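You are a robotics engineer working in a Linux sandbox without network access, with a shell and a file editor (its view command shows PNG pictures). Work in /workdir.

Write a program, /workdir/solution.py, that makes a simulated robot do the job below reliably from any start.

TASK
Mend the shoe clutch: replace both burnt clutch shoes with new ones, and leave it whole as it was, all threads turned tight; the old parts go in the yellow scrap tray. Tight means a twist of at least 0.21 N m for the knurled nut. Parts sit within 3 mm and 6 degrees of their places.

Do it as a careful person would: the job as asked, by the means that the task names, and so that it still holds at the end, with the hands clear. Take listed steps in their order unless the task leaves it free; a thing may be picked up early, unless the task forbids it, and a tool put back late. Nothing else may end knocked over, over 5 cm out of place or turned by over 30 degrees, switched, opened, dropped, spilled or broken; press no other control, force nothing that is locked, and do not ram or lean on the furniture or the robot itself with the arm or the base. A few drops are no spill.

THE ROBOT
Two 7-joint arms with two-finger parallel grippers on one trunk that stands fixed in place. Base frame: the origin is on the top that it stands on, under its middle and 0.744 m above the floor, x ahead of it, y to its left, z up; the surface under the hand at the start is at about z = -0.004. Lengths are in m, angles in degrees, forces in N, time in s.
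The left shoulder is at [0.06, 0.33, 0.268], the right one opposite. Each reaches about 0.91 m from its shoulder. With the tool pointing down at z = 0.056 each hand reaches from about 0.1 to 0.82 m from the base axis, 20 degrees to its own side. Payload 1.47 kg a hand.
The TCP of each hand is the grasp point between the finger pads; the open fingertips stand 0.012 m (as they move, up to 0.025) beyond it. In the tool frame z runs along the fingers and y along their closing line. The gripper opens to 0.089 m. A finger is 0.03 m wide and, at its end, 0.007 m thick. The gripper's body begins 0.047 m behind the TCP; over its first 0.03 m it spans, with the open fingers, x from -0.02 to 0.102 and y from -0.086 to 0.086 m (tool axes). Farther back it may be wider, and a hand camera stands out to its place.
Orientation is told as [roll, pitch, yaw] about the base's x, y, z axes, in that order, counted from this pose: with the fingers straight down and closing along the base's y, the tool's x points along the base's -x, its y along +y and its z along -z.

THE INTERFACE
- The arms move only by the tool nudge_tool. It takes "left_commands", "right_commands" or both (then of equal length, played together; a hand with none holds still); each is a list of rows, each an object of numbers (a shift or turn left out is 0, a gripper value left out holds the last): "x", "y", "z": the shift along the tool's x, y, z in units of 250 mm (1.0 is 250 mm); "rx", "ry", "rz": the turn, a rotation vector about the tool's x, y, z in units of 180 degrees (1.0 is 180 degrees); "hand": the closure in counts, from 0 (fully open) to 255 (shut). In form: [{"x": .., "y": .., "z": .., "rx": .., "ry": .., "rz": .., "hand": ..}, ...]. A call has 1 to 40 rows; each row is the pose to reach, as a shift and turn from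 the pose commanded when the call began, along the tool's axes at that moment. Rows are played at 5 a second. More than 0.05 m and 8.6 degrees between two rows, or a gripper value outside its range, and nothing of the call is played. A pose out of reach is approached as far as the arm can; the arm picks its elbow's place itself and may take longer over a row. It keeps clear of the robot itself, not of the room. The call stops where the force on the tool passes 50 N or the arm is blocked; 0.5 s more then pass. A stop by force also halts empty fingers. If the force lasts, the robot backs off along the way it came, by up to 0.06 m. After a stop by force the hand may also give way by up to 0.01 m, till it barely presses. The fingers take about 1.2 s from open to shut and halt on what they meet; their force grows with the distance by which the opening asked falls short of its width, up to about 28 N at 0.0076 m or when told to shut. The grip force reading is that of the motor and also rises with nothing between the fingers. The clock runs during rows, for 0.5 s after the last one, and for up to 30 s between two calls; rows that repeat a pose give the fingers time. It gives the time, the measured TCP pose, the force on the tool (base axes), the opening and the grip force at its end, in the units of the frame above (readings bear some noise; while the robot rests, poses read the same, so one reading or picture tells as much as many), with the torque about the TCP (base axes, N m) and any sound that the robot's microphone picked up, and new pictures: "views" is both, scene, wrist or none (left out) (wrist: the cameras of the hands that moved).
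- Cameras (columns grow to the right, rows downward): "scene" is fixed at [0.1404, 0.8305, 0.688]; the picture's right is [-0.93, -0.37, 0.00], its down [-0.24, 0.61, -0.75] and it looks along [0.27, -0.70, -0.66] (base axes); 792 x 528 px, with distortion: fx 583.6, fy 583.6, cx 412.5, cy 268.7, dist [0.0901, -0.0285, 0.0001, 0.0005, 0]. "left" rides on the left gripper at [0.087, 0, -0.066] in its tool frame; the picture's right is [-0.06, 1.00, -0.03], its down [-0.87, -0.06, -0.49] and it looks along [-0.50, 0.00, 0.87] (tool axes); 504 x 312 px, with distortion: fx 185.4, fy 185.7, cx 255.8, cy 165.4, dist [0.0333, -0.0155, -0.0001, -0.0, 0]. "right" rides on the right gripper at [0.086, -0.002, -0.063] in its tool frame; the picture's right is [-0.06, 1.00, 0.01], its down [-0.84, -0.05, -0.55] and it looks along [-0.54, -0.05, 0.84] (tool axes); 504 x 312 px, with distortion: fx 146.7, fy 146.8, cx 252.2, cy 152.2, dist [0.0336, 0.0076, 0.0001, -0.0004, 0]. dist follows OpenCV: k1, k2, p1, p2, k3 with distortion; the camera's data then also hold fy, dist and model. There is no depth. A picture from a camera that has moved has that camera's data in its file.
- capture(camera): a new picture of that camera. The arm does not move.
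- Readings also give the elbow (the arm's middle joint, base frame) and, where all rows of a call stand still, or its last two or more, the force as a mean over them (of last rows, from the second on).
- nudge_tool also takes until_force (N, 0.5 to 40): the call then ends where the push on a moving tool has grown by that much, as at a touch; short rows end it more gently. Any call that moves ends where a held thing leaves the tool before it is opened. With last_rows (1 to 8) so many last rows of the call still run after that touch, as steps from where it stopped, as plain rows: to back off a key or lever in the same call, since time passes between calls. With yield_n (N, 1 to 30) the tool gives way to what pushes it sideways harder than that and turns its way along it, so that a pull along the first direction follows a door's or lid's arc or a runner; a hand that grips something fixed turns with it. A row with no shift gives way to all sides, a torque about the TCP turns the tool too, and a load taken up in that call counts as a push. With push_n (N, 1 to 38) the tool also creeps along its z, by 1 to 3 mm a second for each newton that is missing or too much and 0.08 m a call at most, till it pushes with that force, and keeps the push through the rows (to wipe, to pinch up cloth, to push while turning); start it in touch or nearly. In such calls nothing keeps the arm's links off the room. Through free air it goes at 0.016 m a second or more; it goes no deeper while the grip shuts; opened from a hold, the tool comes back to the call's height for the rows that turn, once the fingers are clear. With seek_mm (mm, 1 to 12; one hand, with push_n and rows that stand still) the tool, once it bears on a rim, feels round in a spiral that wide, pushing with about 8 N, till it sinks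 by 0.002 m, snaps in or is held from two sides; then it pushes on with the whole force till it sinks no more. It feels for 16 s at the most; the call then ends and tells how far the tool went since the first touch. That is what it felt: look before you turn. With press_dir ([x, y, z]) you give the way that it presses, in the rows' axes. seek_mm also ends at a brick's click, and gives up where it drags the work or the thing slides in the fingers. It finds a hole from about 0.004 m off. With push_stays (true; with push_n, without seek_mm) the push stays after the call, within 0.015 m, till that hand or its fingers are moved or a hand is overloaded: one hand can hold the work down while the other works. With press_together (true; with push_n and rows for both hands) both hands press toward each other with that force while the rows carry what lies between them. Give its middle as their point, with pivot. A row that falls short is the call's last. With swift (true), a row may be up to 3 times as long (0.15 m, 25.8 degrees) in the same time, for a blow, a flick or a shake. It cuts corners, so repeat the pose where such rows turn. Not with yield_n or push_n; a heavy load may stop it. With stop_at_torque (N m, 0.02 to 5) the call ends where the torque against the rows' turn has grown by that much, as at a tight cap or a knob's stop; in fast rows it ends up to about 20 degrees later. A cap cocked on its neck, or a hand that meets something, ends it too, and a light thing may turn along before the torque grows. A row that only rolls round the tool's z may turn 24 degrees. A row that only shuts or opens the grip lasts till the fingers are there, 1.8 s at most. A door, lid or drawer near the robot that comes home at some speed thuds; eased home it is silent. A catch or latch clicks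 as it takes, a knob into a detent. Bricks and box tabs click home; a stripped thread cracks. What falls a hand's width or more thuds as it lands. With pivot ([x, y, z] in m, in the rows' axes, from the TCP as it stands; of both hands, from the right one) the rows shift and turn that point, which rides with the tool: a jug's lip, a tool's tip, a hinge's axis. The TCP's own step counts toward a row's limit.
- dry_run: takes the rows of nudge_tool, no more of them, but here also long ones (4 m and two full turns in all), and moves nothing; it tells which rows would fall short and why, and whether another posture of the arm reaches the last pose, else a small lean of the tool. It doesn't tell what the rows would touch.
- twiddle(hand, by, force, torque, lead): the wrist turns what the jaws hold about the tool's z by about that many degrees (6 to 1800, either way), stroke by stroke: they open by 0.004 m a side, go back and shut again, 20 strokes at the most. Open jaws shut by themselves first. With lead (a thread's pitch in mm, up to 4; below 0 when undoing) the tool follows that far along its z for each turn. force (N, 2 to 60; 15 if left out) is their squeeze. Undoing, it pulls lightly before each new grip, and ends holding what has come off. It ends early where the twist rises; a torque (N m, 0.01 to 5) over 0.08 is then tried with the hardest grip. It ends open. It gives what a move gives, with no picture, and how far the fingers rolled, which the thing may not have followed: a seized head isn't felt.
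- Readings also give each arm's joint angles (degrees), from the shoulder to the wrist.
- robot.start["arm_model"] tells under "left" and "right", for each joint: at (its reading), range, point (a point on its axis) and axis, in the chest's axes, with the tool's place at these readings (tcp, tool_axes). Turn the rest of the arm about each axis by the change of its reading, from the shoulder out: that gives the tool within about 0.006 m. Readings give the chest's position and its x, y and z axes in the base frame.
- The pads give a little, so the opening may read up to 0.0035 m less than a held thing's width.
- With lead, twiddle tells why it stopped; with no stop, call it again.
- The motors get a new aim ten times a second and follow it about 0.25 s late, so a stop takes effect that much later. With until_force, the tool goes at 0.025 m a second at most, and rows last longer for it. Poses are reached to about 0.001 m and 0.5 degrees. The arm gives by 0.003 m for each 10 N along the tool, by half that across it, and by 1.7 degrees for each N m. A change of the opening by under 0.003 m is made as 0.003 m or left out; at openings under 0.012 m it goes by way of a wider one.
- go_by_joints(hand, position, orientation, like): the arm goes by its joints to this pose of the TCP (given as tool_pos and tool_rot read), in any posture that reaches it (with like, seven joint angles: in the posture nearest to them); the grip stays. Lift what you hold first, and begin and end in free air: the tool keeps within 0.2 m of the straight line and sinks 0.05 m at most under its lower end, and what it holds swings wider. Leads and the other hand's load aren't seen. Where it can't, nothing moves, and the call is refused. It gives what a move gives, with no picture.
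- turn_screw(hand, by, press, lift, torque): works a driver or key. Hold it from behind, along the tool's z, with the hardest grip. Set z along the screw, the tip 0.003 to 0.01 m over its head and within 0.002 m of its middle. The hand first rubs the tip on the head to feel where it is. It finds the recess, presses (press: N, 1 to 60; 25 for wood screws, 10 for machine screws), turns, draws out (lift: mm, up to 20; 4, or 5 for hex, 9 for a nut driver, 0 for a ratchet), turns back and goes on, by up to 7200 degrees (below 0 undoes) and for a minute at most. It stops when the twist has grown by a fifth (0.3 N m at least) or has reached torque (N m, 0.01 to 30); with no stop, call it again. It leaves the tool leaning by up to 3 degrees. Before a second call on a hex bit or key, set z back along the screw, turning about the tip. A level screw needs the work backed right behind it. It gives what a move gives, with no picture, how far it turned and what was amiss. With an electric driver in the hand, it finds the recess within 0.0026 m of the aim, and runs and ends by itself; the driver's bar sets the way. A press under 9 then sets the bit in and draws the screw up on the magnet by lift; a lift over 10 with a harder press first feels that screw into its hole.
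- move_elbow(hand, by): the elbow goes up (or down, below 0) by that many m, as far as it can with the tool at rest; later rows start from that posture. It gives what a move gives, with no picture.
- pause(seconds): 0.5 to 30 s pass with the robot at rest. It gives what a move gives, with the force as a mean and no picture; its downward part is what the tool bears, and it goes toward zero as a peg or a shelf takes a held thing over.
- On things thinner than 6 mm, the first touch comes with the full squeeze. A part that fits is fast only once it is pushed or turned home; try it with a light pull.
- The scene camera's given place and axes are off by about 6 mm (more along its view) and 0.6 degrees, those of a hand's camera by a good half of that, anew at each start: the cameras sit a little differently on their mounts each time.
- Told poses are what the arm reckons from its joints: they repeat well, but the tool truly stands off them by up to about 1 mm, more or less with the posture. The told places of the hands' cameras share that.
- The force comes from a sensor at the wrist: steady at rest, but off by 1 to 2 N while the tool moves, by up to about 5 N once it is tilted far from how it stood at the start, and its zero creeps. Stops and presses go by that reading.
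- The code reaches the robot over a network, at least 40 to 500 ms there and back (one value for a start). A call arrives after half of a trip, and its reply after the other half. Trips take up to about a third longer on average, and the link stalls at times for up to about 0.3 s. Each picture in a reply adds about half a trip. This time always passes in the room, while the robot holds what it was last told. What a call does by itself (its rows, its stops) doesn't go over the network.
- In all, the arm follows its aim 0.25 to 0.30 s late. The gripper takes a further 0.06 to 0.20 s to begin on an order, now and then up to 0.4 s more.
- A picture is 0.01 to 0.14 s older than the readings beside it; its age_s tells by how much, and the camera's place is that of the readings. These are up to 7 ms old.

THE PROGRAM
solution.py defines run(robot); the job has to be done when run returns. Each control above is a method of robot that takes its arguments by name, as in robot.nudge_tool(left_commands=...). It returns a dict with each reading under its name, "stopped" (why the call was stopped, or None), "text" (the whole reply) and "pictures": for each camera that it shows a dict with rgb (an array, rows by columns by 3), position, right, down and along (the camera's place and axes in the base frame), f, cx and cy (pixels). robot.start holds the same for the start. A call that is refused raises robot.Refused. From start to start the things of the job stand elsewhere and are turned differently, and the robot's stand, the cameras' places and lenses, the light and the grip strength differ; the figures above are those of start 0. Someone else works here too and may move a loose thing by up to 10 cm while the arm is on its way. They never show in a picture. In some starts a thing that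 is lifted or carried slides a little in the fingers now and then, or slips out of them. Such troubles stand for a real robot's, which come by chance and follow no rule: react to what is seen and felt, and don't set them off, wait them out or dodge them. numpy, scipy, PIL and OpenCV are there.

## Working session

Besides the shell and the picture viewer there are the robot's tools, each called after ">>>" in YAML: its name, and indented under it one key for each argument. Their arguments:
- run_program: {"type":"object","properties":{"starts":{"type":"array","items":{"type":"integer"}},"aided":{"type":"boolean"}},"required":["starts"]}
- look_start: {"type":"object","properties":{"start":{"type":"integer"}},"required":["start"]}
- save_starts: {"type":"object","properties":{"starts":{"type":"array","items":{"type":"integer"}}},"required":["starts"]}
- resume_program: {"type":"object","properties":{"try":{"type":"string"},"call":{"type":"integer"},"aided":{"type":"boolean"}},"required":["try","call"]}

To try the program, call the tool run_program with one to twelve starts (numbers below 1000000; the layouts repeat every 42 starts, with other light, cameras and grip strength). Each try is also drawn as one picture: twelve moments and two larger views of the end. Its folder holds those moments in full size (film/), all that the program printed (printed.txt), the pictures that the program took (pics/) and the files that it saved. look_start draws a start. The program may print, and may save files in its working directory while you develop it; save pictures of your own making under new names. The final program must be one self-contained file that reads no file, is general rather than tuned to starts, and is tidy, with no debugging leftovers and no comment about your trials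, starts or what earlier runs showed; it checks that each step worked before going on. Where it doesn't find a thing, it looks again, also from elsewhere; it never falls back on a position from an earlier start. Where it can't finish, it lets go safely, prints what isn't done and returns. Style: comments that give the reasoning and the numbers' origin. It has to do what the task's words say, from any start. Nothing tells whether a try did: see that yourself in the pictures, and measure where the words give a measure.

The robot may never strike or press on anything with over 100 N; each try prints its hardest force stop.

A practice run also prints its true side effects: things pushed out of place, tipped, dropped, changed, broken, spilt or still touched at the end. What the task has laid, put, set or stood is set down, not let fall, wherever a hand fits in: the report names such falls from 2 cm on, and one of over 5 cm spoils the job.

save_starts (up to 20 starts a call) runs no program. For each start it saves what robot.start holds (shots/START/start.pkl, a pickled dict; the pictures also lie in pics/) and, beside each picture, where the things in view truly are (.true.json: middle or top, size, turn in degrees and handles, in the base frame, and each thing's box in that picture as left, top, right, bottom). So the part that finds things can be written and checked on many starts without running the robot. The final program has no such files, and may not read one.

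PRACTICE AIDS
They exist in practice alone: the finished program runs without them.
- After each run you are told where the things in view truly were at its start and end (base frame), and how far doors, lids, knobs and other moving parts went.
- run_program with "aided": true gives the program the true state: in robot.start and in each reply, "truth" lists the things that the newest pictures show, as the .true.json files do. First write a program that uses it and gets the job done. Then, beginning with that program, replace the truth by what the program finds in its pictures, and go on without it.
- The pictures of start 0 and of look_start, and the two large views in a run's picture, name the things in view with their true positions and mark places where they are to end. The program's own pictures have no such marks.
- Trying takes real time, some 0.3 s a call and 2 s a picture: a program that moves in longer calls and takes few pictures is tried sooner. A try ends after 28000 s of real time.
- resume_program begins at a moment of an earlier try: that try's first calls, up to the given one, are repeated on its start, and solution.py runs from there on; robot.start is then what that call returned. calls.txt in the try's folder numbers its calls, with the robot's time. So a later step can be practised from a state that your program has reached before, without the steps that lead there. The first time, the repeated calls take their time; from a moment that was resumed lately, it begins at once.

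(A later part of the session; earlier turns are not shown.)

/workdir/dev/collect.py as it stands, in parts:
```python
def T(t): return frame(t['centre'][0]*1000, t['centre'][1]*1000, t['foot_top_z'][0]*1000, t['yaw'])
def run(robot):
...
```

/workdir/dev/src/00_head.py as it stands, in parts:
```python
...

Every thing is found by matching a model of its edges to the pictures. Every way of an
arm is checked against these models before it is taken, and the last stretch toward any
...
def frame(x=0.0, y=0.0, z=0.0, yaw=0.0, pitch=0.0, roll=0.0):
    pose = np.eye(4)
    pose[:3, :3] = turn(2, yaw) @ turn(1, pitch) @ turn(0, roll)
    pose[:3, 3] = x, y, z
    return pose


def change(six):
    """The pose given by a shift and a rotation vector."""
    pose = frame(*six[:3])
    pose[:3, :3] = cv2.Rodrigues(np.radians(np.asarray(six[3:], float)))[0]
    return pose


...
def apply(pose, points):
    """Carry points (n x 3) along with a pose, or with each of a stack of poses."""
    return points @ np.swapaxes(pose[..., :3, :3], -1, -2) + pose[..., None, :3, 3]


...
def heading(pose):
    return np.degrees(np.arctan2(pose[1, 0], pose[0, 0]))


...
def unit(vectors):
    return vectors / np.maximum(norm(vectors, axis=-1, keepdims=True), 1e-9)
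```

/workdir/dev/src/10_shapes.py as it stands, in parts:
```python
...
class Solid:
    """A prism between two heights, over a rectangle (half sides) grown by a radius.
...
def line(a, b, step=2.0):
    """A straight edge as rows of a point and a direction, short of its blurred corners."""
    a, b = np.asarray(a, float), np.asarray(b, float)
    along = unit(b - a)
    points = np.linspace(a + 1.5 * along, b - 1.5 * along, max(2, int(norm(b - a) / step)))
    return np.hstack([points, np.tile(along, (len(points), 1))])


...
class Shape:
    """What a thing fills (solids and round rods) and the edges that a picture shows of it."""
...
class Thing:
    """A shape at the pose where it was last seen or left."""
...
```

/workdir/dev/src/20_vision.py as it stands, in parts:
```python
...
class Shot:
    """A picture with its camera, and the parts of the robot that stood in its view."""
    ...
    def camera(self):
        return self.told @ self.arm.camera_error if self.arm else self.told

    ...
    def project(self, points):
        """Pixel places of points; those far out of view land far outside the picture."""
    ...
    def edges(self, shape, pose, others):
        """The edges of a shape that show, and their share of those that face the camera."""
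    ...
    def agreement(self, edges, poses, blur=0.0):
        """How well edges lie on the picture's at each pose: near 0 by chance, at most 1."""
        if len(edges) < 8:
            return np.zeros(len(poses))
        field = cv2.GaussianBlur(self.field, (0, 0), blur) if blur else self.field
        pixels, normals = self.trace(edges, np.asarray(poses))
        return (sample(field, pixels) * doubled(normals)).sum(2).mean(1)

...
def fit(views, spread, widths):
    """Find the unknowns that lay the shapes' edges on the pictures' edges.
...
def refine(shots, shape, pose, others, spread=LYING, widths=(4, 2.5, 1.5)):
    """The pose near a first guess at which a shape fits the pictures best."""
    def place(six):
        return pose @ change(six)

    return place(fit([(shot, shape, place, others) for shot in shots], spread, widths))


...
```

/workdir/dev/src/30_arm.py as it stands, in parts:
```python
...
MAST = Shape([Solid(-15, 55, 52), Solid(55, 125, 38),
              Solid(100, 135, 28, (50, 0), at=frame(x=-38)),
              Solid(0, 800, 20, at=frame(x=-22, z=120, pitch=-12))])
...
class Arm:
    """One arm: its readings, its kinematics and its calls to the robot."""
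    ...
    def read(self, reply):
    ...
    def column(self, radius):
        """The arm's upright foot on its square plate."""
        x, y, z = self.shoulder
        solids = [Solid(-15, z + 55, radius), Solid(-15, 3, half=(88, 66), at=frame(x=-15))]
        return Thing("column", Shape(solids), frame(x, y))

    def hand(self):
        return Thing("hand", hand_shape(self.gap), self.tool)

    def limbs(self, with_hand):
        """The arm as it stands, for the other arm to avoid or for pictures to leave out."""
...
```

View /workdir/dev/s1.png

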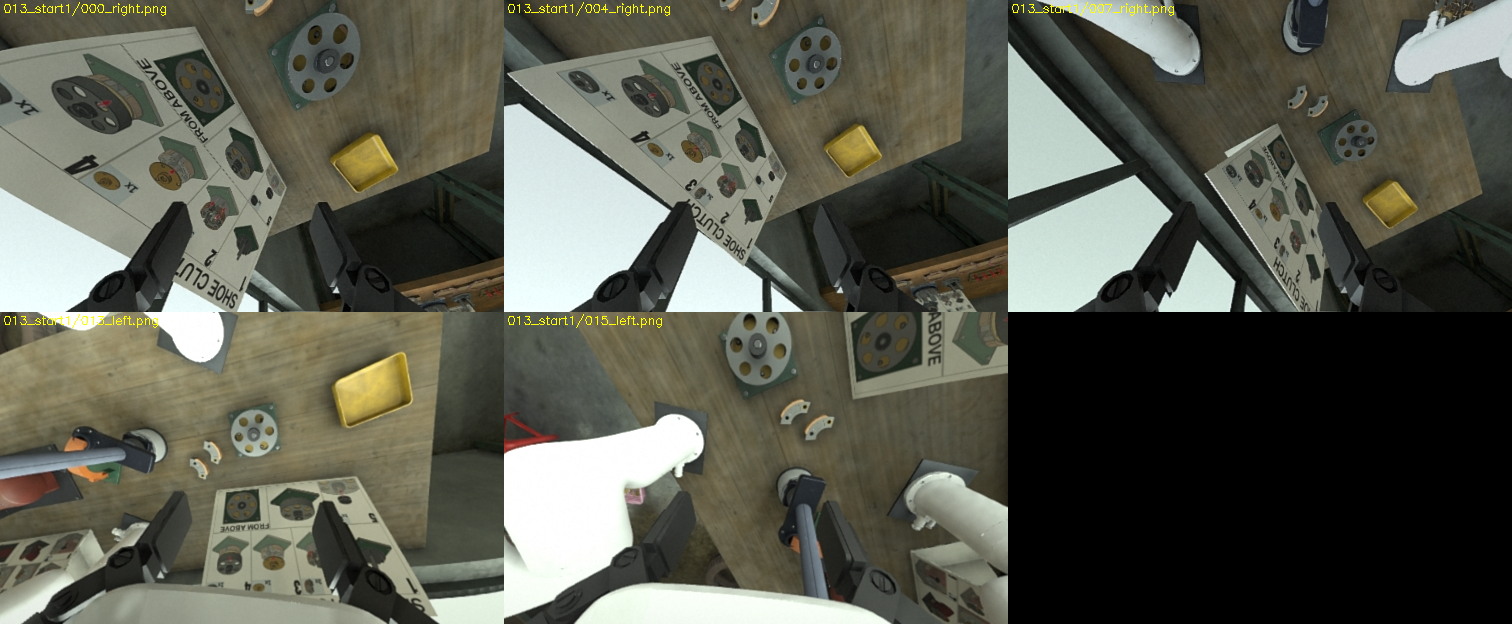

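View /workdir/dev/s2.png

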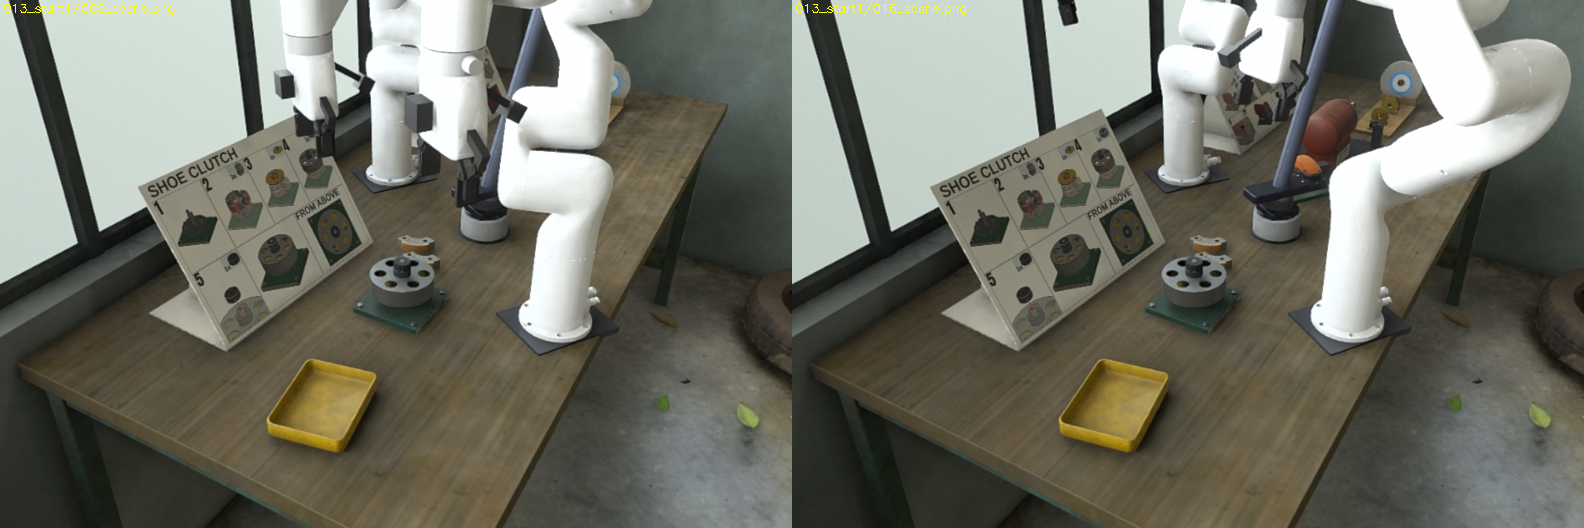

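```bash
cd /workdir
cat > dev/off.py <<'E'
"""offline helpers: load the source parts, logs and pictures"""
import glob, json, pickle, os, sys, cv2, numpy as np
np.set_printoptions(precision=2, suppress=True, linewidth=170)
for _p in sorted(glob.glob('/workdir/dev/src/*.py')): exec(compile(open(_p).read(), _p, 'exec'))
def T(t): return frame(t['centre'][0]*1000, t['centre'][1]*1000, t['foot_top_z'][0]*1000, t['yaw'])
class Fake:
    class Refused(Exception): pass
    def __init__(s, start): s.start = start
def start_of(n): return pickle.load(open(f'/workdir/shots/{n}/start.pkl', 'rb'))
def truth_of(n):
    out = {}
    for f in glob.glob(f'/workdir/shots/{n}/pics/*.true.json'):
        j = json.load(open(f)); j = j if isinstance(j, list) else j.get('things', j)
        for t in j:
            if 'centre' in t: out[(t['name'], round(t['centre'][0], 2), round(t['centre'][1], 2))] = t
    return list(out.values())
def load_run(d):
    """log with the pictures put back"""
    L = pickle.load(open(f'{d}/log.pkl', 'rb'))
    files = {c: sorted(glob.glob(f'{d}/pics/*_{c}.png'), key=lambda f: int(os.path.basename(f).split('_')[0])) for c in ('left', 'right', 'scene')}
    for name, kw, r in L:
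        if isinstance(r, dict):
            for c, p in r['pictures'].items():
                f = files[c].pop(0); p['rgb'] = cv2.imread(f)[..., ::-1].copy(); p['file'] = f
    return L
def draw(shot, items, scale=2, box=None, hide=True):
    im = cv2.resize(np.ascontiguousarray(np.asarray(shot.data['rgb'])[..., ::-1]), None, fx=scale, fy=scale, interpolation=cv2.INTER_CUBIC)
    for shape, pose, col, *o in items:
        e = shot.edges(shape, pose, o[0] if o else [])[0] if hide else shape.edges
        for u, v in shot.project(apply(pose, e[:, :3])):
            if abs(u) < 3000 and abs(v) < 3000: cv2.circle(im, (int(((u+.5)*scale-.5)*16), int(((v+.5)*scale-.5)*16)), 12, col, -1, cv2.LINE_AA, 4)
    if box is not None:
        x0, y0, x1, y1 = [int(b*scale) for b in box]
        im = cv2.warpAffine(im, np.float32([[1, 0, -x0], [0, 1, -y0]]), (x1-x0, y1-y0))
    return im
def sheet(ims, cols, out='/workdir/dev/s1.png', labels=None):
    h = max(i.shape[0] for i in ims); w = max(i.shape[1] for i in ims); rows = -(-len(ims)//cols)
    S = np.zeros((rows*h, cols*w, 3), np.uint8)
    for k, i in enumerate(ims):
        S[k//cols*h:k//cols*h+i.shape[0], k % cols*w:k % cols*w+i.shape[1]] = i
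        if labels: cv2.putText(S, str(labels[k]), (k % cols*w+3, k//cols*h+14), 0, 0.5, (0, 255, 255), 1)
    cv2.imwrite(out, S)
def ray(shot, u, v):
    d = shot.data; K = np.array([[d['f'], 0, d['cx']], [0, d.get('fy', d['f']), d['cy']], [0, 0, 1.]])
    x, y = cv2.undistortPoints(np.array([[[u, v]]], float), K, np.array(d.get('dist', np.zeros(5)), float))[0, 0]
    return shot.camera[:3, 3], unit(shot.camera[:3, :3] @ [x, y, 1])
def ground(shot, u, v, z):
    o, r = ray(shot, u, v); return o + r*(z-o[2])/r[2]
E
cat > dev/t.py <<'E'
from off import *
s = Shot(start_of(1)['pictures']['scene'], [])
P = {k: ground(s, *p, -4) for k, p in dict(corner=(18,365), far=(140,297), left=(320,527), near1=(726,105), near2=(498,527)).items()}
print(P)
print([ (t['name'], T(t)[:3,3], t['yaw']) for t in truth_of(1)])
E
cd dev && python3 t.py; cat table.txt | head -50 | cut -c1-210
```

```text
{'corner': array([913.79,  50.8 ,  -4.  ]), 'far': array([708.57, -54.98,  -4.  ]), 'left': array([592.4 , 557.05,  -4.  ]), 'near1': array([-1022.63,  -284.38,    -4.  ]), 'near2': array([390.46, 657.18,  -4.  ])}
[('side plate', array([279., 164.,  50.]), -146.0), ('clutch drum', array([280., 164.,  32.]), -146.0), ('relined clutch shoe', array([188.,  63.,  -4.]), 48.0), ('relined clutch shoe', array([165.,  -1.,  -4.]), 54.0), ('relined clutch shoe', array([260., 193.,  30.]), 124.0), ('knurled nut', array([280., 164.,  79.]), -146.0), ('leaflet', array([466., -33.,  -4.]), -150.0), ('yellow scrap tray', array([506., 355.,  -4.]), -135.0)]
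0 L [0.4379, 0.4935, 0.3133] R [0.4619, -0.0297, 0.3208] cam [0.1404 0.8305 0.688 ] f 583.6 185.4 146.7 (528, 792, 3) (312, 504, 3) [0.06, 0.33, 0.0]
      burnt clutch shoe (0.301, 0.13, 0.04) [0.035, 0.077, 0.02] 60.0 0 [0.03, 0.05]
      clutch drum (0.285, 0.101, 0.055) [0.116, 0.116, 0.047] -90.0 0 [0.031, 0.079]
      leaflet (0.569, -0.004, 0.128) [0.42, 0.193, 0.265] -97.0 0 [-0.004, 0.261]
      relined clutch shoe (0.233, -0.16, 0.006) [0.038, 0.077, 0.02] -24.0 0 [-0.004, 0.016]
      relined clutch shoe (0.305, -0.019, 0.006) [0.038, 0.077, 0.02] -68.0 0 [-0.004, 0.016]
      wheel hood (0.291, -0.361, 0.067) [0.032, 0.13, 0.128] -84.0 3 [0.0, 0.134]
      yellow scrap tray (0.249, 0.406, 0.01) [0.15, 0.12, 0.028] -97.0 0 [-0.004, 0.024]
1 L [0.3301, 0.3926, 0.3605] R [0.3875, 0.0527, 0.3016] cam [0.7689 1.1303 0.7818] f 721.0 170.1 151.1 (528, 792, 3) (312, 504, 3) [0.06, 0.33, 0.0]
      clutch drum (0.28, 0.164, 0.055) [0.116, 0.116, 0.047] -146.0 0 [0.032, 0.079]
      leaflet (0.466, -0.033, 0.129) [0.42, 0.193, 0.265] -150.0 0 [-0.004, 0.261]
      relined clutch shoe (0.165, -0.001, 0.006) [0.038, 0.077, 0.02] 54.0 0 [-0.004, 0.016]
      relined clutch shoe (0.188, 0.063, 0.006) [0.038, 0.077, 0.02] 48.0 0 [-0.004, 0.016]
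      relined clutch shoe (0.26, 0.193, 0.04) [0.038, 0.077, 0.02] 124.0 0 [0.03, 0.05]
      yellow scrap tray (0.506, 0.355, 0.01) [0.15, 0.12, 0.028] -135.0 0 [-0.004, 0.024]
2 L [0.3634, 0.3919, 0.3192] R [0.4624, 0.0233, 0.3228] cam [ 0.1144 -0.5668  0.4417] f 622.1 165.6 192.7 (528, 792, 3) (312, 504, 3) [0.06, 0.33, 0.0]
      burnt clutch shoe (0.271, 0.177, 0.04) [0.035, 0.077, 0.02] -62.0 0 [0.03, 0.05]
      clutch drum (0.255, 0.207, 0.055) [0.116, 0.116, 0.047] -92.0 0 [0.031, 0.079]
      leaflet (0.511, 0.171, 0.128) [0.42, 0.193, 0.265] -76.0 0 [-0.004, 0.261]
      relined clutch shoe (0.131, 0.201, 0.006) [0.038, 0.077, 0.02] 136.0 0 [-0.004, 0.016]
      relined clutch shoe (0.22, 0.207, 0.04) [0.038, 0.077, 0.02] 178.0 0 [0.03, 0.05]
      relined clutch shoe (0.292, -0.046, 0.006) [0.038, 0.077, 0.02] 131.0 0 [-0.004, 0.016]
      wheel hood (0.284, -0.235, 0.067) [0.032, 0.13, 0.128] -98.0 3 [0.0, 0.134]
      yellow scrap tray (0.253, 0.517, 0.01) [0.15, 0.12, 0.028] -105.0 0 [-0.004, 0.024]
3 L [0.3504, 0.5362, 0.3478] R [0.3864, 0.0643, 0.3168] cam [-0.4     0.2544  0.6443] f 706.8 167.6 164.2 (528, 792, 3) (312, 504, 3) [0.06, 0.33, 0.0]
      clutch drum (0.201, 0.172, 0.049) [0.116, 0.116, 0.047] -143.0 0 [0.026, 0.073]
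      leaflet (0.422, -0.015, 0.123) [0.42, 0.193, 0.265] -140.0 0 [-0.01, 0.255]
      relined clutch shoe (0.121, 0.105, 0.0) [0.038, 0.077, 0.02] 34.0 0 [-0.01, 0.01]
      relined clutch shoe (0.254, 0.289, 0.0) [0.038, 0.077, 0.02] 65.0 0 [-0.01, 0.01]
      yellow scrap tray (0.441, 0.373, 0.004) [0.15, 0.12, 0.028] -155.0 0 [-0.01, 0.018]
4 L [0.3515, 0.5357, 0.3863] R [0.385, 0.07, 0.3104] cam [-0.2112 -0.3635  0.6303] f 597.1 149.6 180.9 (528, 792, 3) (312, 504, 3) [0.06, 0.33, 0.0]
      burnt clutch shoe (0.212, 0.289, 0.042) [0.035, 0.077, 0.02] 72.0 0 [0.032, 0.052]
      clutch drum (0.201, 0.257, 0.058) [0.116, 0.116, 0.047] -78.0 0 [0.034, 0.081]
      leaflet (0.499, 0.317, 0.131) [0.42, 0.193, 0.265] -70.0 0 [-0.002, 0.264]
      peg holder (0.373, -0.234, 0.015) [0.15, 0.08, 0.034] -122.0 0 [-0.002, 0.032]
      relined clutch shoe (0.099, 0.084, 0.008) [0.038, 0.077, 0.02] 93.0 0 [-0.002, 0.018]
      relined clutch shoe (0.167, 0.249, 0.042) [0.038, 0.077, 0.02] -168.0 0 [0.032, 0.052]
      relined clutch shoe (0.335, 0.254, 0.008) [0.038, 0.077, 0.02] 13.0 0 [-0.002, 0.018]
      tool rest (0.344, -0.281, 0.038) [0.048, 0.032, 0.059] -122.0 0 [0.008, 0.067]
      wheel hood (0.351, -0.155, 0.07) [0.032, 0.13, 0.128] -122.0 3 [0.003, 0.137]
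      yellow scrap tray (0.131, 0.536, 0.012) [0.15, 0.12, 0.028] -73.0 0 [-0.002, 0.026]
5 L [0.428, 0.4768, 0.2745] R [0.4631, -0.0143, 0.2894] cam [-0.1438 -0.2498  0.8261] f 519.5 152.7 152.9 (528, 792, 3) (312, 504, 3) [0.06, 0.33, 0.0]
      burnt clutch shoe (0.314, 0.141, 0.036) [0.035, 0.077, 0.02] 51.0 0 [0.026, 0.046]
      clutch drum (0.293, 0.115, 0.051) [0.116, 0.116, 0.047] -99.0 0 [0.028, 0.075]
      leaflet (0.54, 0.121, 0.125) [0.42, 0.193, 0.265] -100.0 0 [-0.008, 0.257]
      relined clutch shoe (0.119, -0.071, 0.002) [0.038, 0.077, 0.02] -144.0 0 [-0.008, 0.012]
      relined clutch shoe (0.212, -0.071, 0.002) [0.038, 0.077, 0.02] 155.0 0 [-0.008, 0.012]
      wheel hood (0.219, -0.273, 0.064) [0.032, 0.13, 0.128] -136.0 3 [-0.003, 0.131]
      yellow scrap tray (0.308, 0.399, 0.006) [0.15, 0.12, 0.028] -114.0 0 [-0.008, 0.02]
6 L [0.4328, 0.4447, 0.297] R [0.3882, 0.0494, 0.2958] cam [-0.1043  0.9655  1.1152] f 735.5 209.4 167.4 (528, 792, 3) (312, 504, 3) [0.06, 0.33, 0.0]
```

```bash
cd /workdir/dev && cat > t.py <<'E'
from off import *
TABLE = Shape([Solid(-30,-1,half=(1,1))], edges=[line((0,0,0),(1500,0,0),12), line((0,0,0),(0,-800,0),8), line((0,-800,0),(1500,-800,0),12)])
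res={}; ims=[]
for n in range(42):
    st = start_of(n); tr = {t['name']: t for t in truth_of(n)}
    shots = [Shot(p, []) for p in st['pictures'].values()]
    d = T(tr['clutch drum']); z = d[2,3]-35.7
    yaws = [tr[k]['yaw'] for k in ('clutch drum','leaflet','yellow scrap tray') if k in tr]
    y0 = np.mean(yaws)
    best=(-9,)
    def sc(poses, blur): return sum(s.agreement(TABLE.edges, poses, blur) for s in shots)
    for dy in np.arange(-21,21.1,1.5):
        base = frame(d[0,3], d[1,3], z, y0+dy)
        poses = np.array([base@frame(a,b) for a in np.arange(-760,-400,15.) for b in np.arange(300,600,15.)])
        s = sc(poses, 3.0); 
        if s.max()>best[0]: best=(s.max(), poses[s.argmax()])
    p = refine(shots, TABLE, best[1], [], (20,20,.1,.01,.01,3), (6,4,3))
    res[n]=p
    o = 'n %2d yaw %6.1f sc %.2f' % (n, heading(p), sc([p],1)[0])
    for k in ('clutch drum','leaflet','yellow scrap tray','wheel hood'):
        if k in tr: q = inv(p)@T(tr[k]); o += ' | %s %4.0f %4.0f %3.0f' % (k[:4], q[0,3], q[1,3], heading(q))
    o += ' | org %4.0f %4.0f' % tuple(inv(p)[:2,3])
    print(o)
    ims.append(draw([s for s,k in zip(shots, st['pictures']) if k=='scene'][0], [(TABLE,p,(0,0,255))], 0.34, hide=False))
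pickle.dump(res, open('tables.pkl','wb')); sheet(ims, 6, labels=range(42))
E
time python3 t.py
```

```text
n  0 yaw  -88.6 sc 0.52 | clut  444 -573  -1 | leaf  556 -292  -8 | yell  138 -601  -8 | whee  906 -578   5 | org  538 -860
n  1 yaw -146.5 sc 0.52 | clut  464 -453   1 | leaf  417 -186  -3 | yell  170 -487  12 | org  788 -471
n  2 yaw  -90.6 sc 0.33 | clut  447 -465  -1 | leaf  480 -208  15 | yell  137 -470 -14 | whee  888 -431  -7 | org  657 -717
n  3 yaw -143.0 sc 0.54 | clut  446 -464   0 | leaf  382 -182   3 | yell  134 -480 -12 | org  710 -448
n  4 yaw  -77.7 sc 0.48 | clut  452 -449  -0 | leaf  457 -145   8 | yell  164 -458   5 | whee  886 -390 -44 | org  660 -700
n  5 yaw  -97.2 sc 0.37 | clut  448 -464  -2 | leaf  411 -219  -3 | yell  164 -484 -17 | whee  842 -488 -39 | org  598 -740
n  6 yaw  -86.4 sc 0.61 | clut  460 -461   0 | leaf  563 -161  -7 | yell  166 -497  11 | whee  907 -427  14 | org  663 -727
n  7 yaw  -98.9 sc 0.36 | clut  442 -585  -2 | leaf  458 -385   5 | yell  132 -580 -13 | whee  875 -561  -7 | org  609 -864
n  8 yaw -134.7 sc 0.51 | clut  459 -584  -0 | leaf  560 -378  -9 | yell  184 -600  -9 | org  782 -628
n  9 yaw  -80.1 sc 0.72 | clut  446 -462   0 | leaf  340 -193  -5 | yell  152 -446  16 | whee  899 -422  -5 | org  544 -739
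n 10 yaw  -93.8 sc 0.60 | clut  461 -586  -0 | leaf  507 -395  -3 | yell  141 -597 -13 | whee  930 -657   7 | org  794 -830
n 11 yaw  -98.9 sc 0.71 | clut  444 -588  -1 | leaf  409 -365 -12 | yell  152 -578  18 | whee  833 -569  -4 | org  637 -860
n 12 yaw  -80.7 sc 0.44 | clut  458 -462  -0 | leaf  430 -145   3 | yell  179 -457  -3 | whee  926 -450   1 | org  641 -712
n 13 yaw -104.1 sc 0.61 | clut  454 -476   0 | leaf  538 -191   2 | yell  173 -496  19 | org  506 -691
n 14 yaw  -91.0 sc 0.78 | clut  454 -576  -1 | leaf  534 -275  -1 | yell  173 -586 -13 | whee  910 -570 -13 | org  658 -840
n 15 yaw  -89.0 sc 0.38 | clut  445 -464   0 | leaf  319 -176   8 | yell  156 -476   9 | whee  895 -452  28 | org  602 -733
n 16 yaw  -96.5 sc 0.54 | clut  447 -463   1 | leaf  363 -210  -8 | yell  175 -466   1 | org  660 -708
n 17 yaw  -78.1 sc 0.30 | clut  553 -588  -1 | leaf  509 -327 -14 | yell  275 -603 -18 | whee  985 -589 -46 | org  771 -863
n 18 yaw  -76.6 sc 0.37 | clut  429 -513  -3 | leaf  468 -224  10 | yell  138 -527   9 | whee  911 -567   7 | org  562 -811
n 19 yaw -102.2 sc 0.50 | clut  450 -461   0 | leaf  339 -182 -13 | yell  164 -473   9 | whee  886 -464  11 | org  680 -712
n 20 yaw -144.1 sc 0.38 | clut  449 -556  -1 | leaf  322 -278 -10 | yell  163 -572 -19 | org  763 -606
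n 21 yaw  -90.2 sc 0.37 | clut  445 -447  -3 | leaf  529 -165  12 | yell  127 -454 -18 | whee  861 -426 -29 | org  561 -708
n 22 yaw -100.6 sc 0.42 | clut  444 -495  -2 | leaf  581 -268   2 | yell  173 -499 -17 | org  709 -776
n 23 yaw -124.4 sc 0.87 | clut  447 -479  -1 | yell  154 -497  17 | org  779 -496
n 24 yaw  -94.1 sc 0.39 | clut  445 -591  -1 | leaf  348 -357 -12 | yell  127 -597 -15 | org  589 -851
n 25 yaw -101.5 sc 0.62 | clut  450 -452  -1 | leaf  539 -166   6 | yell  139 -484  -8 | org  624 -729
n 26 yaw  -79.6 sc 0.45 | clut  442 -573  -1 | leaf  544 -331   9 | yell  165 -559  18 | whee  843 -579  22 | org  551 -829
n 27 yaw  -81.3 sc 0.37 | clut  761 -588  -1 | leaf  743 -295  13 | yell  467 -621  13 | whee 1169 -574 -52 | org 1023 -846
n 28 yaw -139.6 sc 0.72 | clut  456 -466  -0 | leaf  548 -270  -6 | yell  149 -504  -0 | org  806 -489
n 29 yaw -100.7 sc 0.52 | clut  443 -543  -1 | leaf  564 -240  -3 | yell  136 -571 -11 | org  712 -824
n 30 yaw -136.2 sc 0.47 | clut  452 -467   0 | leaf  439 -191   6 | yell  144 -465  -6 | org  732 -534
n 31 yaw  -76.0 sc 0.43 | clut  446 -588  -2 | leaf  460 -367   9 | yell  161 -584   6 | whee  912 -564  -1 | org  640 -858
n 32 yaw  -80.7 sc 0.41 | clut  451 -457   1 | leaf  530 -184 -17 | yell  168 -482  10 | whee  902 -421  -0 | org  550 -743
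n 33 yaw  -80.2 sc 0.46 | clut  444 -455   0 | leaf  429 -183 -20 | yell  130 -479  10 | whee  951 -460  48 | org  681 -694
n 34 yaw  -89.4 sc 0.50 | clut  671 -556   2 | leaf  683 -313   0 | yell  368 -603   2 | whee 1088 -536  20 | org  844 -830
n 35 yaw  -89.9 sc 0.73 | clut  445 -461   1 | leaf  325 -209  -4 | yell  141 -493  13 | whee  907 -474  42 | org  726 -695
n 36 yaw  -86.4 sc 0.34 | clut  443 -553  -3 | leaf  430 -271   6 | yell  136 -569 -14 | org  581 -793
n 37 yaw  -78.1 sc 0.36 | clut  439 -571  -1 | leaf  524 -313   1 | yell  151 -553 -12 | whee  892 -596   3 | org  673 -851
n 38 yaw  -95.2 sc 0.32 | clut  472 -459   0 | leaf  562 -173  -9 | yell  178 -486  10 | org  614 -689
n 39 yaw -139.0 sc 0.80 | clut  456 -460   0 | leaf  483 -199 -13 | yell  167 -471   5 | org  765 -522
n 40 yaw  -84.2 sc 0.49 | clut  626 -466   0 | leaf  699 -184  -7 | yell  328 -450  -9 | whee  990 -469  -1 | org  784 -740
n 41 yaw  -84.2 sc 0.40 | clut  444 -572  -1 | leaf  337 -338  15 | yell  157 -598  12 | whee  848 -527 -37 | org  610 -846
real	1m33.092s
user	1m32.026s
sys	0m4.361s
```

View /workdir/dev/s1.png

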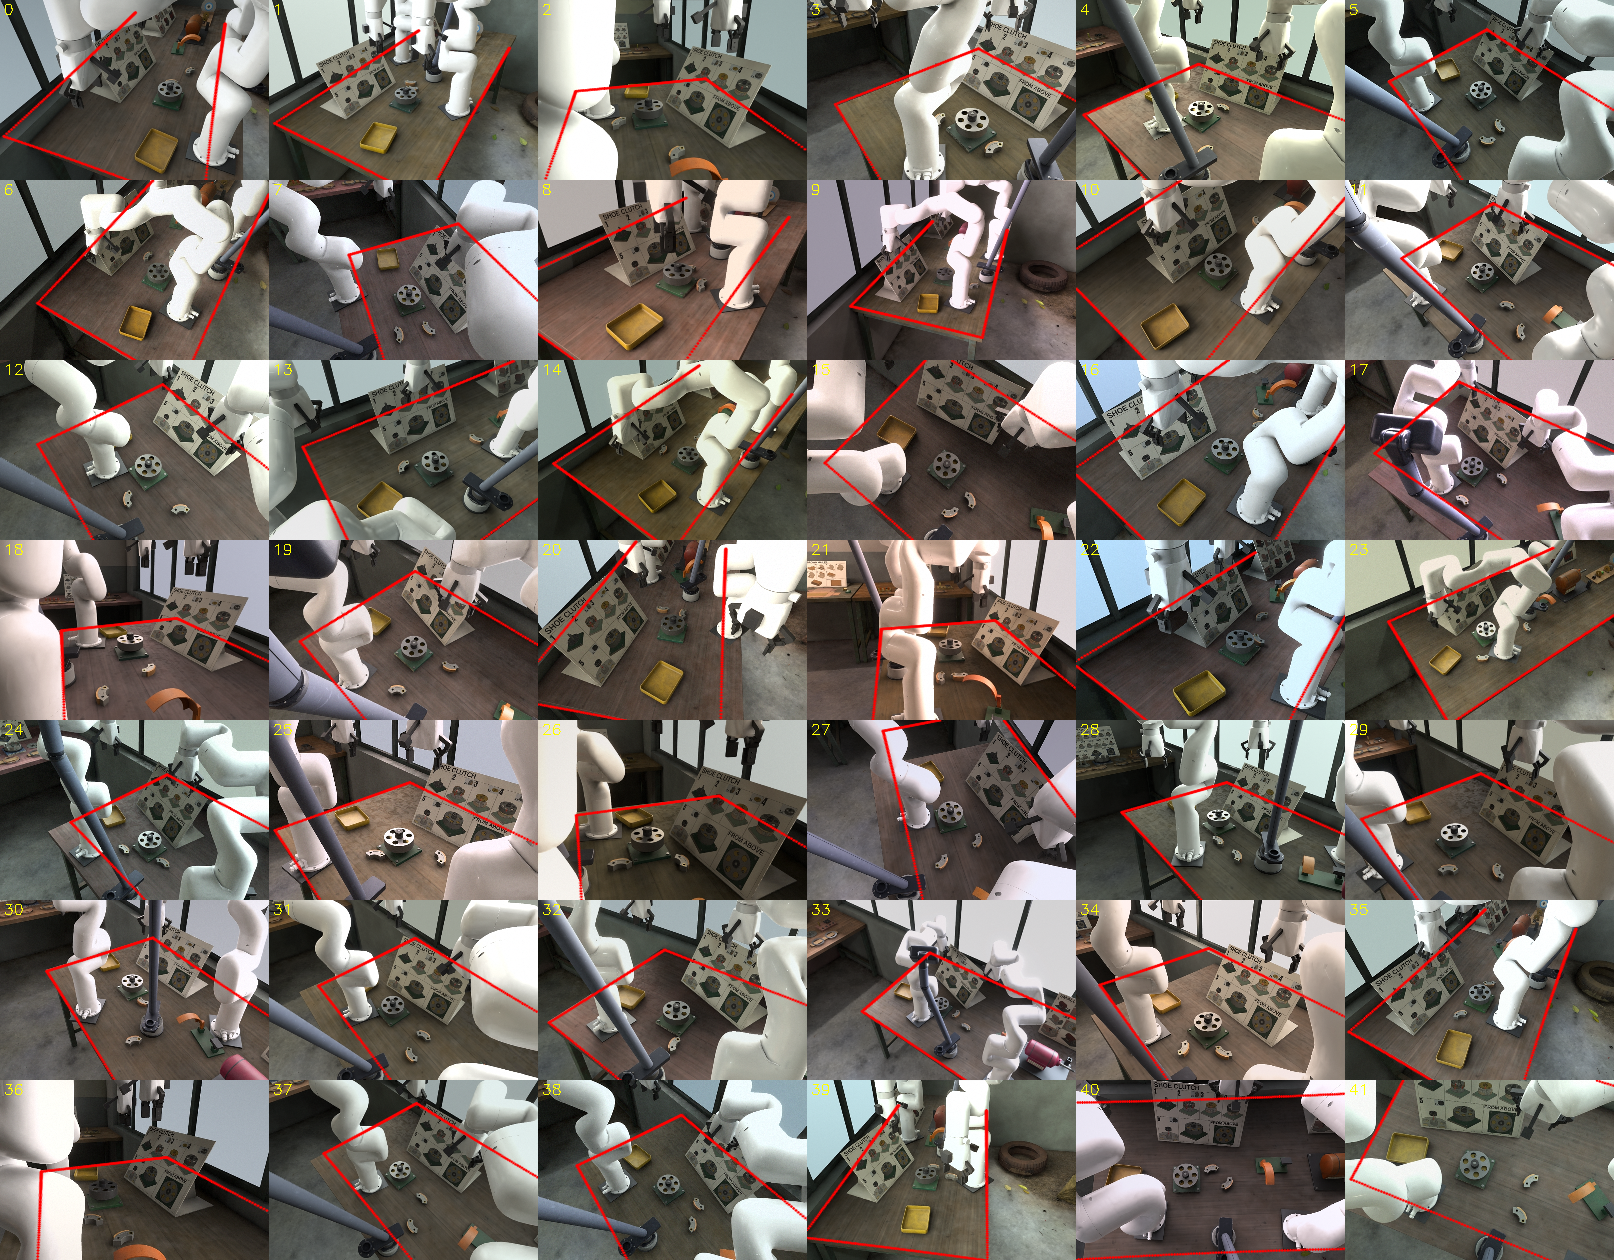

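```bash
cd /workdir/dev
cat > t.py <<'E'
from off import *
L = pickle.load(open('/workdir/runs/013_start13/log.pkl','rb'))
print(L[0][2]['arm_model']['left']['range'], L[0][2]['arm_model']['left']['point'][0], L[0][2]['chest position'], L[0][2]['chest axes'])
for i,(n,kw,r) in enumerate(L):
    if n in('go_by_joints','start'):
        s = kw.get('hand','left'); print(i, s, np.round(kw.get('like',0)), np.round(r[s+'_joint angles']), np.round(kw.get('position',0),3), r[s+'_tool_pos'], r[s+'_tool_rot'], r[s+'_elbow'])
for n in range(0,44):
    st=start_of(n); print(n, st['arm_model']['left']['point'][0], st['arm_model']['right']['point'][0], np.round(st['left_joint angles']), np.round(st['right_joint angles']))
E
python3 t.py | cut -c1-250
```

```text
[[-175.0, 175.0], [-116.0, 118.0], [-175.0, 175.0], [-3.0, 181.0], [-175.0, 175.0], [-95.0, 178.0], [-175.0, 175.0]] [0.06, 0.33, 0.0] [0.0003, -0.0, 0.2679] [[1.0, -0.0003, 0.0], [0.0003, 1.0, 0.0], [0.0, 0.0, 1.0]]
0 left 0 [  88.  -47.  -63.  108.  -41.   96. -151.] 0 [0.4834, 0.3736, 0.3329] [0.0, 0.0, 0.0] [0.101, 0.5299, 0.4852]
5 right [  45.  -17.   -7.  104.    8.  104. -140.] [  44.  -17.   -6.  104.    8.  104. -140.] [ 0.3 -0.1  0.4] [0.2998, -0.1002, 0.3999] [-0.2, 14.9, 0.0] [0.04, -0.3578, 0.564]
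7 right [  27.  -41.  -26.  117.  -13.  110. -155.] [  28.  -41.  -26.  117.  -13.  110. -154.] [ 0.29 -0.4   0.4 ] [0.291, -0.3995, 0.4001] [0.2, 10.1, -19.9] [-0.0672, -0.4248, 0.52]
9 left [ 122.  -86.  -27.   93.  -45.  162. -115.] [  73.  -50.  -49.  103.  -34.  125. -166.] [0.34 0.45 0.4 ] [0.3402, 0.4503, 0.4005] [0.0, 14.7, -9.8] [0.038, 0.536, 0.4819]
11 left [ 145.  -61.  -46.  102.  -39.  133. -155.] [ 143.  -59.  -47.  102.  -38.  132. -157.] [0.3  0.15 0.4 ] [0.2997, 0.1496, 0.3998] [0.1, 15.1, -70.0] [0.2681, 0.4408, 0.4499]
13 left [ 32. -77.   1. 117.   8. 130. -48.] [-16. -76.  -4. 115.  10. 137. -95.] [0.04 0.3  0.47] [0.0443, 0.296, 0.4668] [-5.1, 10.0, 93.9] [-0.2021, 0.2591, 0.3911]
14 left [-28. -95.  28. 133.  39. 125.  10.] [ -0. -79.  33. 136.  30. 107.  32.] [0.13 0.12 0.34] [0.1296, 0.1196, 0.3401] [-0.2, 10.1, -170.0] [-0.2189, 0.2991, 0.367]
17 left [ 68. -13.  -3. 145.  -1.  49. -10.] [ 65. -13.  -1. 144.  -0.  49. -11.] [ 0.22 -0.    0.15] [0.2208, -0.0019, 0.1494] [0.1, -0.1, 105.1] [0.055, 0.3441, 0.5649]
19 left [  68.  -13.   -3.  145.   -1.   49. -145.] [  69.  -13.   -5.  144.   -1.   49. -145.] [ 0.22 -0.    0.15] [0.2207, -0.0018, 0.1495] [0.0, 0.1, -30.0] [0.0579, 0.3458, 0.5649]
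23 left [  50.    8.  -17.  134.   23.   59. -150.] [  54.    8.  -21.  134.   24.   59. -150.] [0.33 0.08 0.08] [0.3292, 0.0835, 0.0817] [-0.1, 25.1, 13.3] [0.1269, 0.271, 0.5519]
25 left [  38.  -27.  -30.  165.  -11.   54. -155.] [  37.  -27.  -28.  165.   -9.   54. -156.] [0.27 0.28 0.08] [0.2698, 0.2747, 0.0821] [0.0, 15.2, 5.2] [0.0032, 0.4039, 0.5511]
0 [0.06, 0.33, 0.0] [0.06, -0.33, 0.0] [-43. -14.  17. 117.   4.  77. 153.] [  28.    4.    9.   96.   -1.   79. -143.]
1 [0.06, 0.33, 0.0] [0.06, -0.33, 0.0] [-52. -44.  24. 128.  16.  94. 146.] [  44.    5.    6.   99.   -0.   76. -130.]
2 [0.06, 0.33, 0.0] [0.06, -0.33, 0.0] [-45. -37.  24. 132.  14.  84. 153.] [  33.   12.   10.   87.   -2.   81. -137.]
3 [0.06, 0.33, 0.0] [0.06, -0.33, 0.0] [-52. -24.  13. 120.   5.  84. 139.] [  46.    6.    4.   95.   -0.   79. -129.]
4 [0.06, 0.33, 0.0] [0.06, -0.33, 0.0] [-51. -23.  12. 113.   5.  90. 140.] [  46.    7.    5.   95.   -1.   78. -129.]
5 [0.06, 0.33, 0.0] [0.06, -0.33, 0.0] [-54. -18.  29. 125.   9.  71. 150.] [  25.    7.   14.   99.   -2.   75. -141.]
6 [0.06, 0.33, 0.0] [0.06, -0.33, 0.0] [-52. -20.  30. 123.  10.  75. 154.] [  43.    4.    6.  101.   -0.   75. -130.]
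7 [0.06, 0.33, 0.0] [0.06, -0.33, 0.0] [-53. -30.  24. 122.  12.  86. 147.] [  61.   -6.  -17.  106.   -2.   80. -136.]
8 [0.06, 0.33, 0.0] [0.06, -0.33, 0.0] [-60. -29.  22. 120.  10.  87. 139.] [  50.   -6.    4.  100.    0.   86. -126.]
9 [0.06, 0.33, 0.0] [0.06, -0.33, 0.0] [-54. -20.  26. 121.   9.  77. 148.] [  48.   -6.    6.  100.    1.   86. -126.]
10 [0.06, 0.33, 0.0] [0.06, -0.33, 0.0] [-52. -34.  15. 123.   8.  90. 140.] [  40.    0.    6.   93.   -0.   86. -134.]
11 [0.06, 0.33, 0.0] [0.06, -0.33, 0.0] [-54. -47.  26. 127.  18.  96. 147.] [  50.   -5.    5.   97.    0.   87. -125.]
12 [0.06, 0.33, 0.0] [0.06, -0.33, 0.0] [-49. -32.  24. 131.  12.  79. 149.] [  47.    7.    4.   94.   -0.   79. -129.]
13 [0.06, 0.33, 0.0] [0.06, -0.33, 0.0] [  88.  -47.  -63.  108.  -41.   96. -151.] [  35.   -9.    5.  117.    1.   72. -140.]
14 [0.06, 0.33, 0.0] [0.06, -0.33, 0.0] [-59. -24.  21. 123.   9.  80. 139.] [  44.    6.    6.   88.   -1.   85. -130.]
15 [0.06, 0.33, 0.0] [0.06, -0.33, 0.0] [-59. -28.  18. 116.   8.  91. 137.] [  40.    1.    6.   90.   -0.   88. -134.]
16 [0.06, 0.33, 0.0] [0.06, -0.33, 0.0] [-42. -40.  12. 126.   7.  94. 147.] [  41.   17.    4.   88.   -1.   76. -134.]
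17 [0.06, 0.33, 0.0] [0.06, -0.33, 0.0] [-51. -22.  21. 120.   8.  80. 148.] [  46.    6.    4.   99.   -0.   76. -130.]
18 [0.06, 0.33, 0.0] [0.06, -0.33, 0.0] [-44. -22.   9. 115.   4.  86. 145.] [  34.   14.    9.   80.   -2.   86. -136.]
19 [0.06, 0.33, 0.0] [0.06, -0.33, 0.0] [-57. -18.  27. 118.   8.  78. 147.] [  50.   -6.    4.  100.    0.   86. -126.]
20 [0.06, 0.33, 0.0] [0.06, -0.33, 0.0] [-48. -24.  11. 123.   5.  80. 141.] [  44.    3.    4.  100.   -0.   76. -131.]
21 [0.06, 0.33, 0.0] [0.06, -0.33, 0.0] [-57. -23.  22. 124.   9.  77. 141.] [  46.    6.    4.   99.   -0.   75. -129.]
22 [0.06, 0.33, 0.0] [0.06, -0.33, 0.0] [-62. -22.  25. 116.   9.  84. 141.] [  43.   19.    4.   81.   -1.   80. -133.]
23 [0.06, 0.33, 0.0] [0.06, -0.33, 0.0] [-39. -28.   4. 117.   2.  91. 144.] [  58.  -54.  -32.  128.  -26.  100. -147.]
24 [0.06, 0.33, 0.0] [0.06, -0.33, 0.0] [-44. -21.  10. 115.   4.  86. 145.] [  44.    6.    6.   88.   -1.   86. -130.]
25 [0.06, 0.33, 0.0] [0.06, -0.33, 0.0] [-49. -20.  20. 124.   7.  75. 148.] [  50.   -6.    4.   98.    0.   87. -126.]
26 [0.06, 0.33, 0.0] [0.06, -0.33, 0.0] [-53. -40.  16. 123.  10.  95. 141.] [  29.   10.   12.   84.   -2.   86. -139.]
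27 [0.06, 0.33, 0.0] [0.06, -0.33, 0.0] [-56. -25.  20. 122.   8.  81. 141.] [  38.   -0.    6.   92.    0.   89. -135.]
28 [0.06, 0.33, 0.0] [0.06, -0.33, 0.0] [-55. -18.  20. 124.   6.  73. 143.] [  32.   11.    9.   90.   -2.   79. -138.]
29 [0.06, 0.33, 0.0] [0.06, -0.33, 0.0] [-44. -22.  10. 113.   4.  89. 145.] [  31.   10.   10.   85.   -2.   85. -139.]
30 [0.06, 0.33, 0.0] [0.06, -0.33, 0.0] [-56. -21.  24. 118.   9.  82. 145.] [  46.    6.    5.  101.   -1.   73. -130.]
31 [0.06, 0.33, 0.0] [0.06, -0.33, 0.0] [-60. -25.  21. 120.   9.  83. 138.] [  45.    5.    5.   91.   -0.   84. -130.]
32 [0.06, 0.33, 0.0] [0.06, -0.33, 0.0] [-42. -20.  12. 127.   4.  72. 148.] [  33.   11.    9.   88.   -2.   81. -138.]
33 [0.06, 0.33, 0.0] [0.06, -0.33, 0.0] [-41. -23.  14. 130.   6.  73. 150.] [  30.    2.   18.   99.   -0.   80. -132.]
34 [0.06, 0.33, 0.0] [0.06, -0.33, 0.0] [-52. -27.  14. 118.   6.  88. 140.] [  33.   12.   10.   86.   -2.   83. -137.]
35 [0.06, 0.33, 0.0] [0.06, -0.33, 0.0] [-52. -35.  19. 123.  11.  90. 144.] [  35.   12.    8.   90.   -2.   78. -137.]
36 [0.06, 0.33, 0.0] [0.06, -0.33, 0.0] [-46. -27.  26. 132.  12.  73. 153.] [  45.    7.    6.   89.   -1.   84. -129.]
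37 [0.06, 0.33, 0.0] [0.06, -0.33, 0.0] [-61. -20.  34. 121.  11.  76. 148.] [  46.    6.    4.   97.   -0.   77. -130.]
38 [0.06, 0.33, 0.0] [0.06, -0.33, 0.0] [-76. -18.  46. 116.  13.  77. 145.] [  34.   13.    9.   92.   -2.   75. -136.]
39 [0.06, 0.33, 0.0] [0.06, -0.33, 0.0] [-53. -22.  21. 123.   8.  78. 145.] [  42.    3.    7.   96.   -0.   81. -132.]
40 [0.06, 0.33, 0.0] [0.06, -0.33, 0.0] [-67. -24.  32. 121.  13.  80. 141.] [  32.   11.   11.   82.   -2.   87. -138.]
41 [0.06, 0.33, 0.0] [0.06, -0.33, 0.0] [-45. -23.  10. 125.   4.  78. 143.] [  46.    7.    4.   88.   -0.   85. -129.]
42 [0.06, 0.33, 0.0] [0.06, -0.33, 0.0] [-59. -23.  24. 114.   9.  87. 144.] [  43.    4.    6.  100.   -0.   76. -131.]
43 [0.06, 0.33, 0.0] [0.06, -0.33, 0.0] [-47. -39.  20. 127.  12.  90. 148.] [  31.    9.   10.   94.   -2.   78. -139.]
```

```bash
cd /workdir/dev
cat >> off.py <<'E'
def run_shots(d):
    """arms, [(call index, camera name, Shot)], truths of a recorded run"""
    L = load_run(d); F = Fake(L[0][2]); arms = {s: Arm(F, s) for s in ('left', 'right')}
    out, tr = [], {}
    for i, (n, kw, r) in enumerate(L):
        if not isinstance(r, dict): continue
        for a in arms.values():
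            if a.side+'_tool_pos' in r: a.read(r)
        for c, p in r['pictures'].items():
            parts = [Thing('mast', MAST, np.eye(4))] + [x for a in arms.values() for x in (a.column(60), a.limbs(a.side != c), a.hand())]
            out.append((i, c, Shot(p, parts, arms.get(c))))
        for t in r.get('truth') or []:
            if 'centre' in t: tr[(t['name'], round(t['centre'][0], 2), round(t['centre'][1], 2))] = t
    return arms, out, list(tr.values())
E
cat > t.py <<'E'
from off import *
for n in (0,42,84,1,43): print(n, sorted((t['name'][:7], tuple(t['centre']), t['yaw']) for t in truth_of(n) if t['name'][:4] in ('clut','reli','yell')))
ims=[]
for d in sorted(glob.glob('/workdir/runs/013*')):
    arms, S, tr = run_shots(d)
    for side, a in arms.items():
        sh = [s for i,c,s in S if c==side]
        views = [(s, s.hand.shape, (lambda u, s=s: s.told@inv(change(u))@inv(s.told)@s.hand.pose), []) for s in sh]
        u = fit(views, (3,3,4,.35,.35,.35), (7,5,3,2,1.5))
        a.camera_error = change(u)
        ev = np.mean([s.agreement(s.edges(s.hand.shape, s.hand.pose, [])[0], [s.hand.pose])[0] for s in sh])
        print(d[-7:], side, len(sh), u, '%.2f'%ev, sh[0].data['f'], (inv(sh[0].hand.pose)@sh[0].told)[:3,3])
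        if side=='left':
            s=sh[3]; ims.append(draw(s, [(s.hand.shape, s.hand.pose, (0,255,0))], 2, (60,140,450,312)))
sheet(ims,2)
E
time python3 t.py | cut -c1-350
```

```text
0 [('clutch ', (0.285, 0.101, 0.055), -90.0), ('relined', (0.233, -0.16, 0.006), -24.0), ('relined', (0.305, -0.019, 0.006), -68.0), ('yellow ', (0.249, 0.406, 0.01), -97.0)]
42 [('clutch ', (0.234, 0.151, 0.055), -90.0), ('relined', (0.183, -0.11, 0.005), -24.0), ('relined', (0.255, 0.031, 0.005), -68.0), ('yellow ', (0.198, 0.455, 0.009), -97.0)]
84 [('clutch ', (0.285, 0.101, 0.057), -90.0), ('relined', (0.233, -0.16, 0.008), -24.0), ('relined', (0.305, -0.019, 0.008), -68.0), ('yellow ', (0.249, 0.406, 0.012), -97.0)]
1 [('clutch ', (0.28, 0.164, 0.055), -146.0), ('relined', (0.165, -0.001, 0.006), 54.0), ('relined', (0.188, 0.063, 0.006), 48.0), ('relined', (0.26, 0.193, 0.04), 124.0), ('yellow ', (0.506, 0.355, 0.01), -135.0)]
43 [('clutch ', (0.28, 0.164, 0.058), -146.0), ('relined', (0.165, -0.001, 0.009), 54.0), ('relined', (0.188, 0.063, 0.009), 48.0), ('yellow ', (0.506, 0.355, 0.013), -135.0)]
_start1 left 10 [ 1.92  2.74 -8.48 -0.1   0.2   0.18] 0.82 170.1 [ 89.6    2.52 -66.5 ]
_start1 right 3 [-3.66 -0.61 -1.06 -0.02  0.14  0.28] 0.80 151.1 [ 89.8    4.31 -65.69]
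start13 left 9 [-0.79  0.88  4.95  0.03  0.09 -0.15] 0.80 168.8 [ 91.8   5.3 -64.5]
start13 right 4 [-2.84  0.74  4.11 -0.04 -0.14 -0.14] 0.86 170.4 [ 86.49  -4.05 -65.8 ]
start23 left 9 [-0.6   2.97 -4.07 -0.16 -0.02 -0.59] 0.38 169.4 [ 86.3  -2.1 -67.7]
start23 right 4 [ 0.57  3.15 -5.35 -0.07  0.08 -0.32] 0.75 168.0 [ 85.21   3.25 -63.6 ]
start28 left 9 [-0.52 -7.14 -0.58  0.1   0.05  0.06] 0.76 181.1 [ 95.1  -0.2 -66.3]
start28 right 4 [-0.81  2.02 -3.2   0.03  0.09  0.19] 0.77 154.6 [ 91.   -3.5 -66.8]
_start4 left 10 [-1.73  1.83  1.89 -0.28  0.08 -0.29] 0.81 149.6 [ 90.9   4.  -68.1]
_start4 right 4 [-0.66  2.21 -6.5  -0.08 -0.2   0.16] 0.38 180.9 [ 90.6   6.1 -69.9]
_start9 left 10 [ 2.39  1.09 -2.73  0.04  0.07 -0.23] 0.78 169.1 [ 86.39   1.   -65.15]
_start9 right 4 [-0.88  1.59 -0.35 -0.04 -0.51 -0.14] 0.44 156.1 [ 89.79  -2.7  -63.36]
real	0m4.557s
user	0m4.515s
sys	0m0.188s
```

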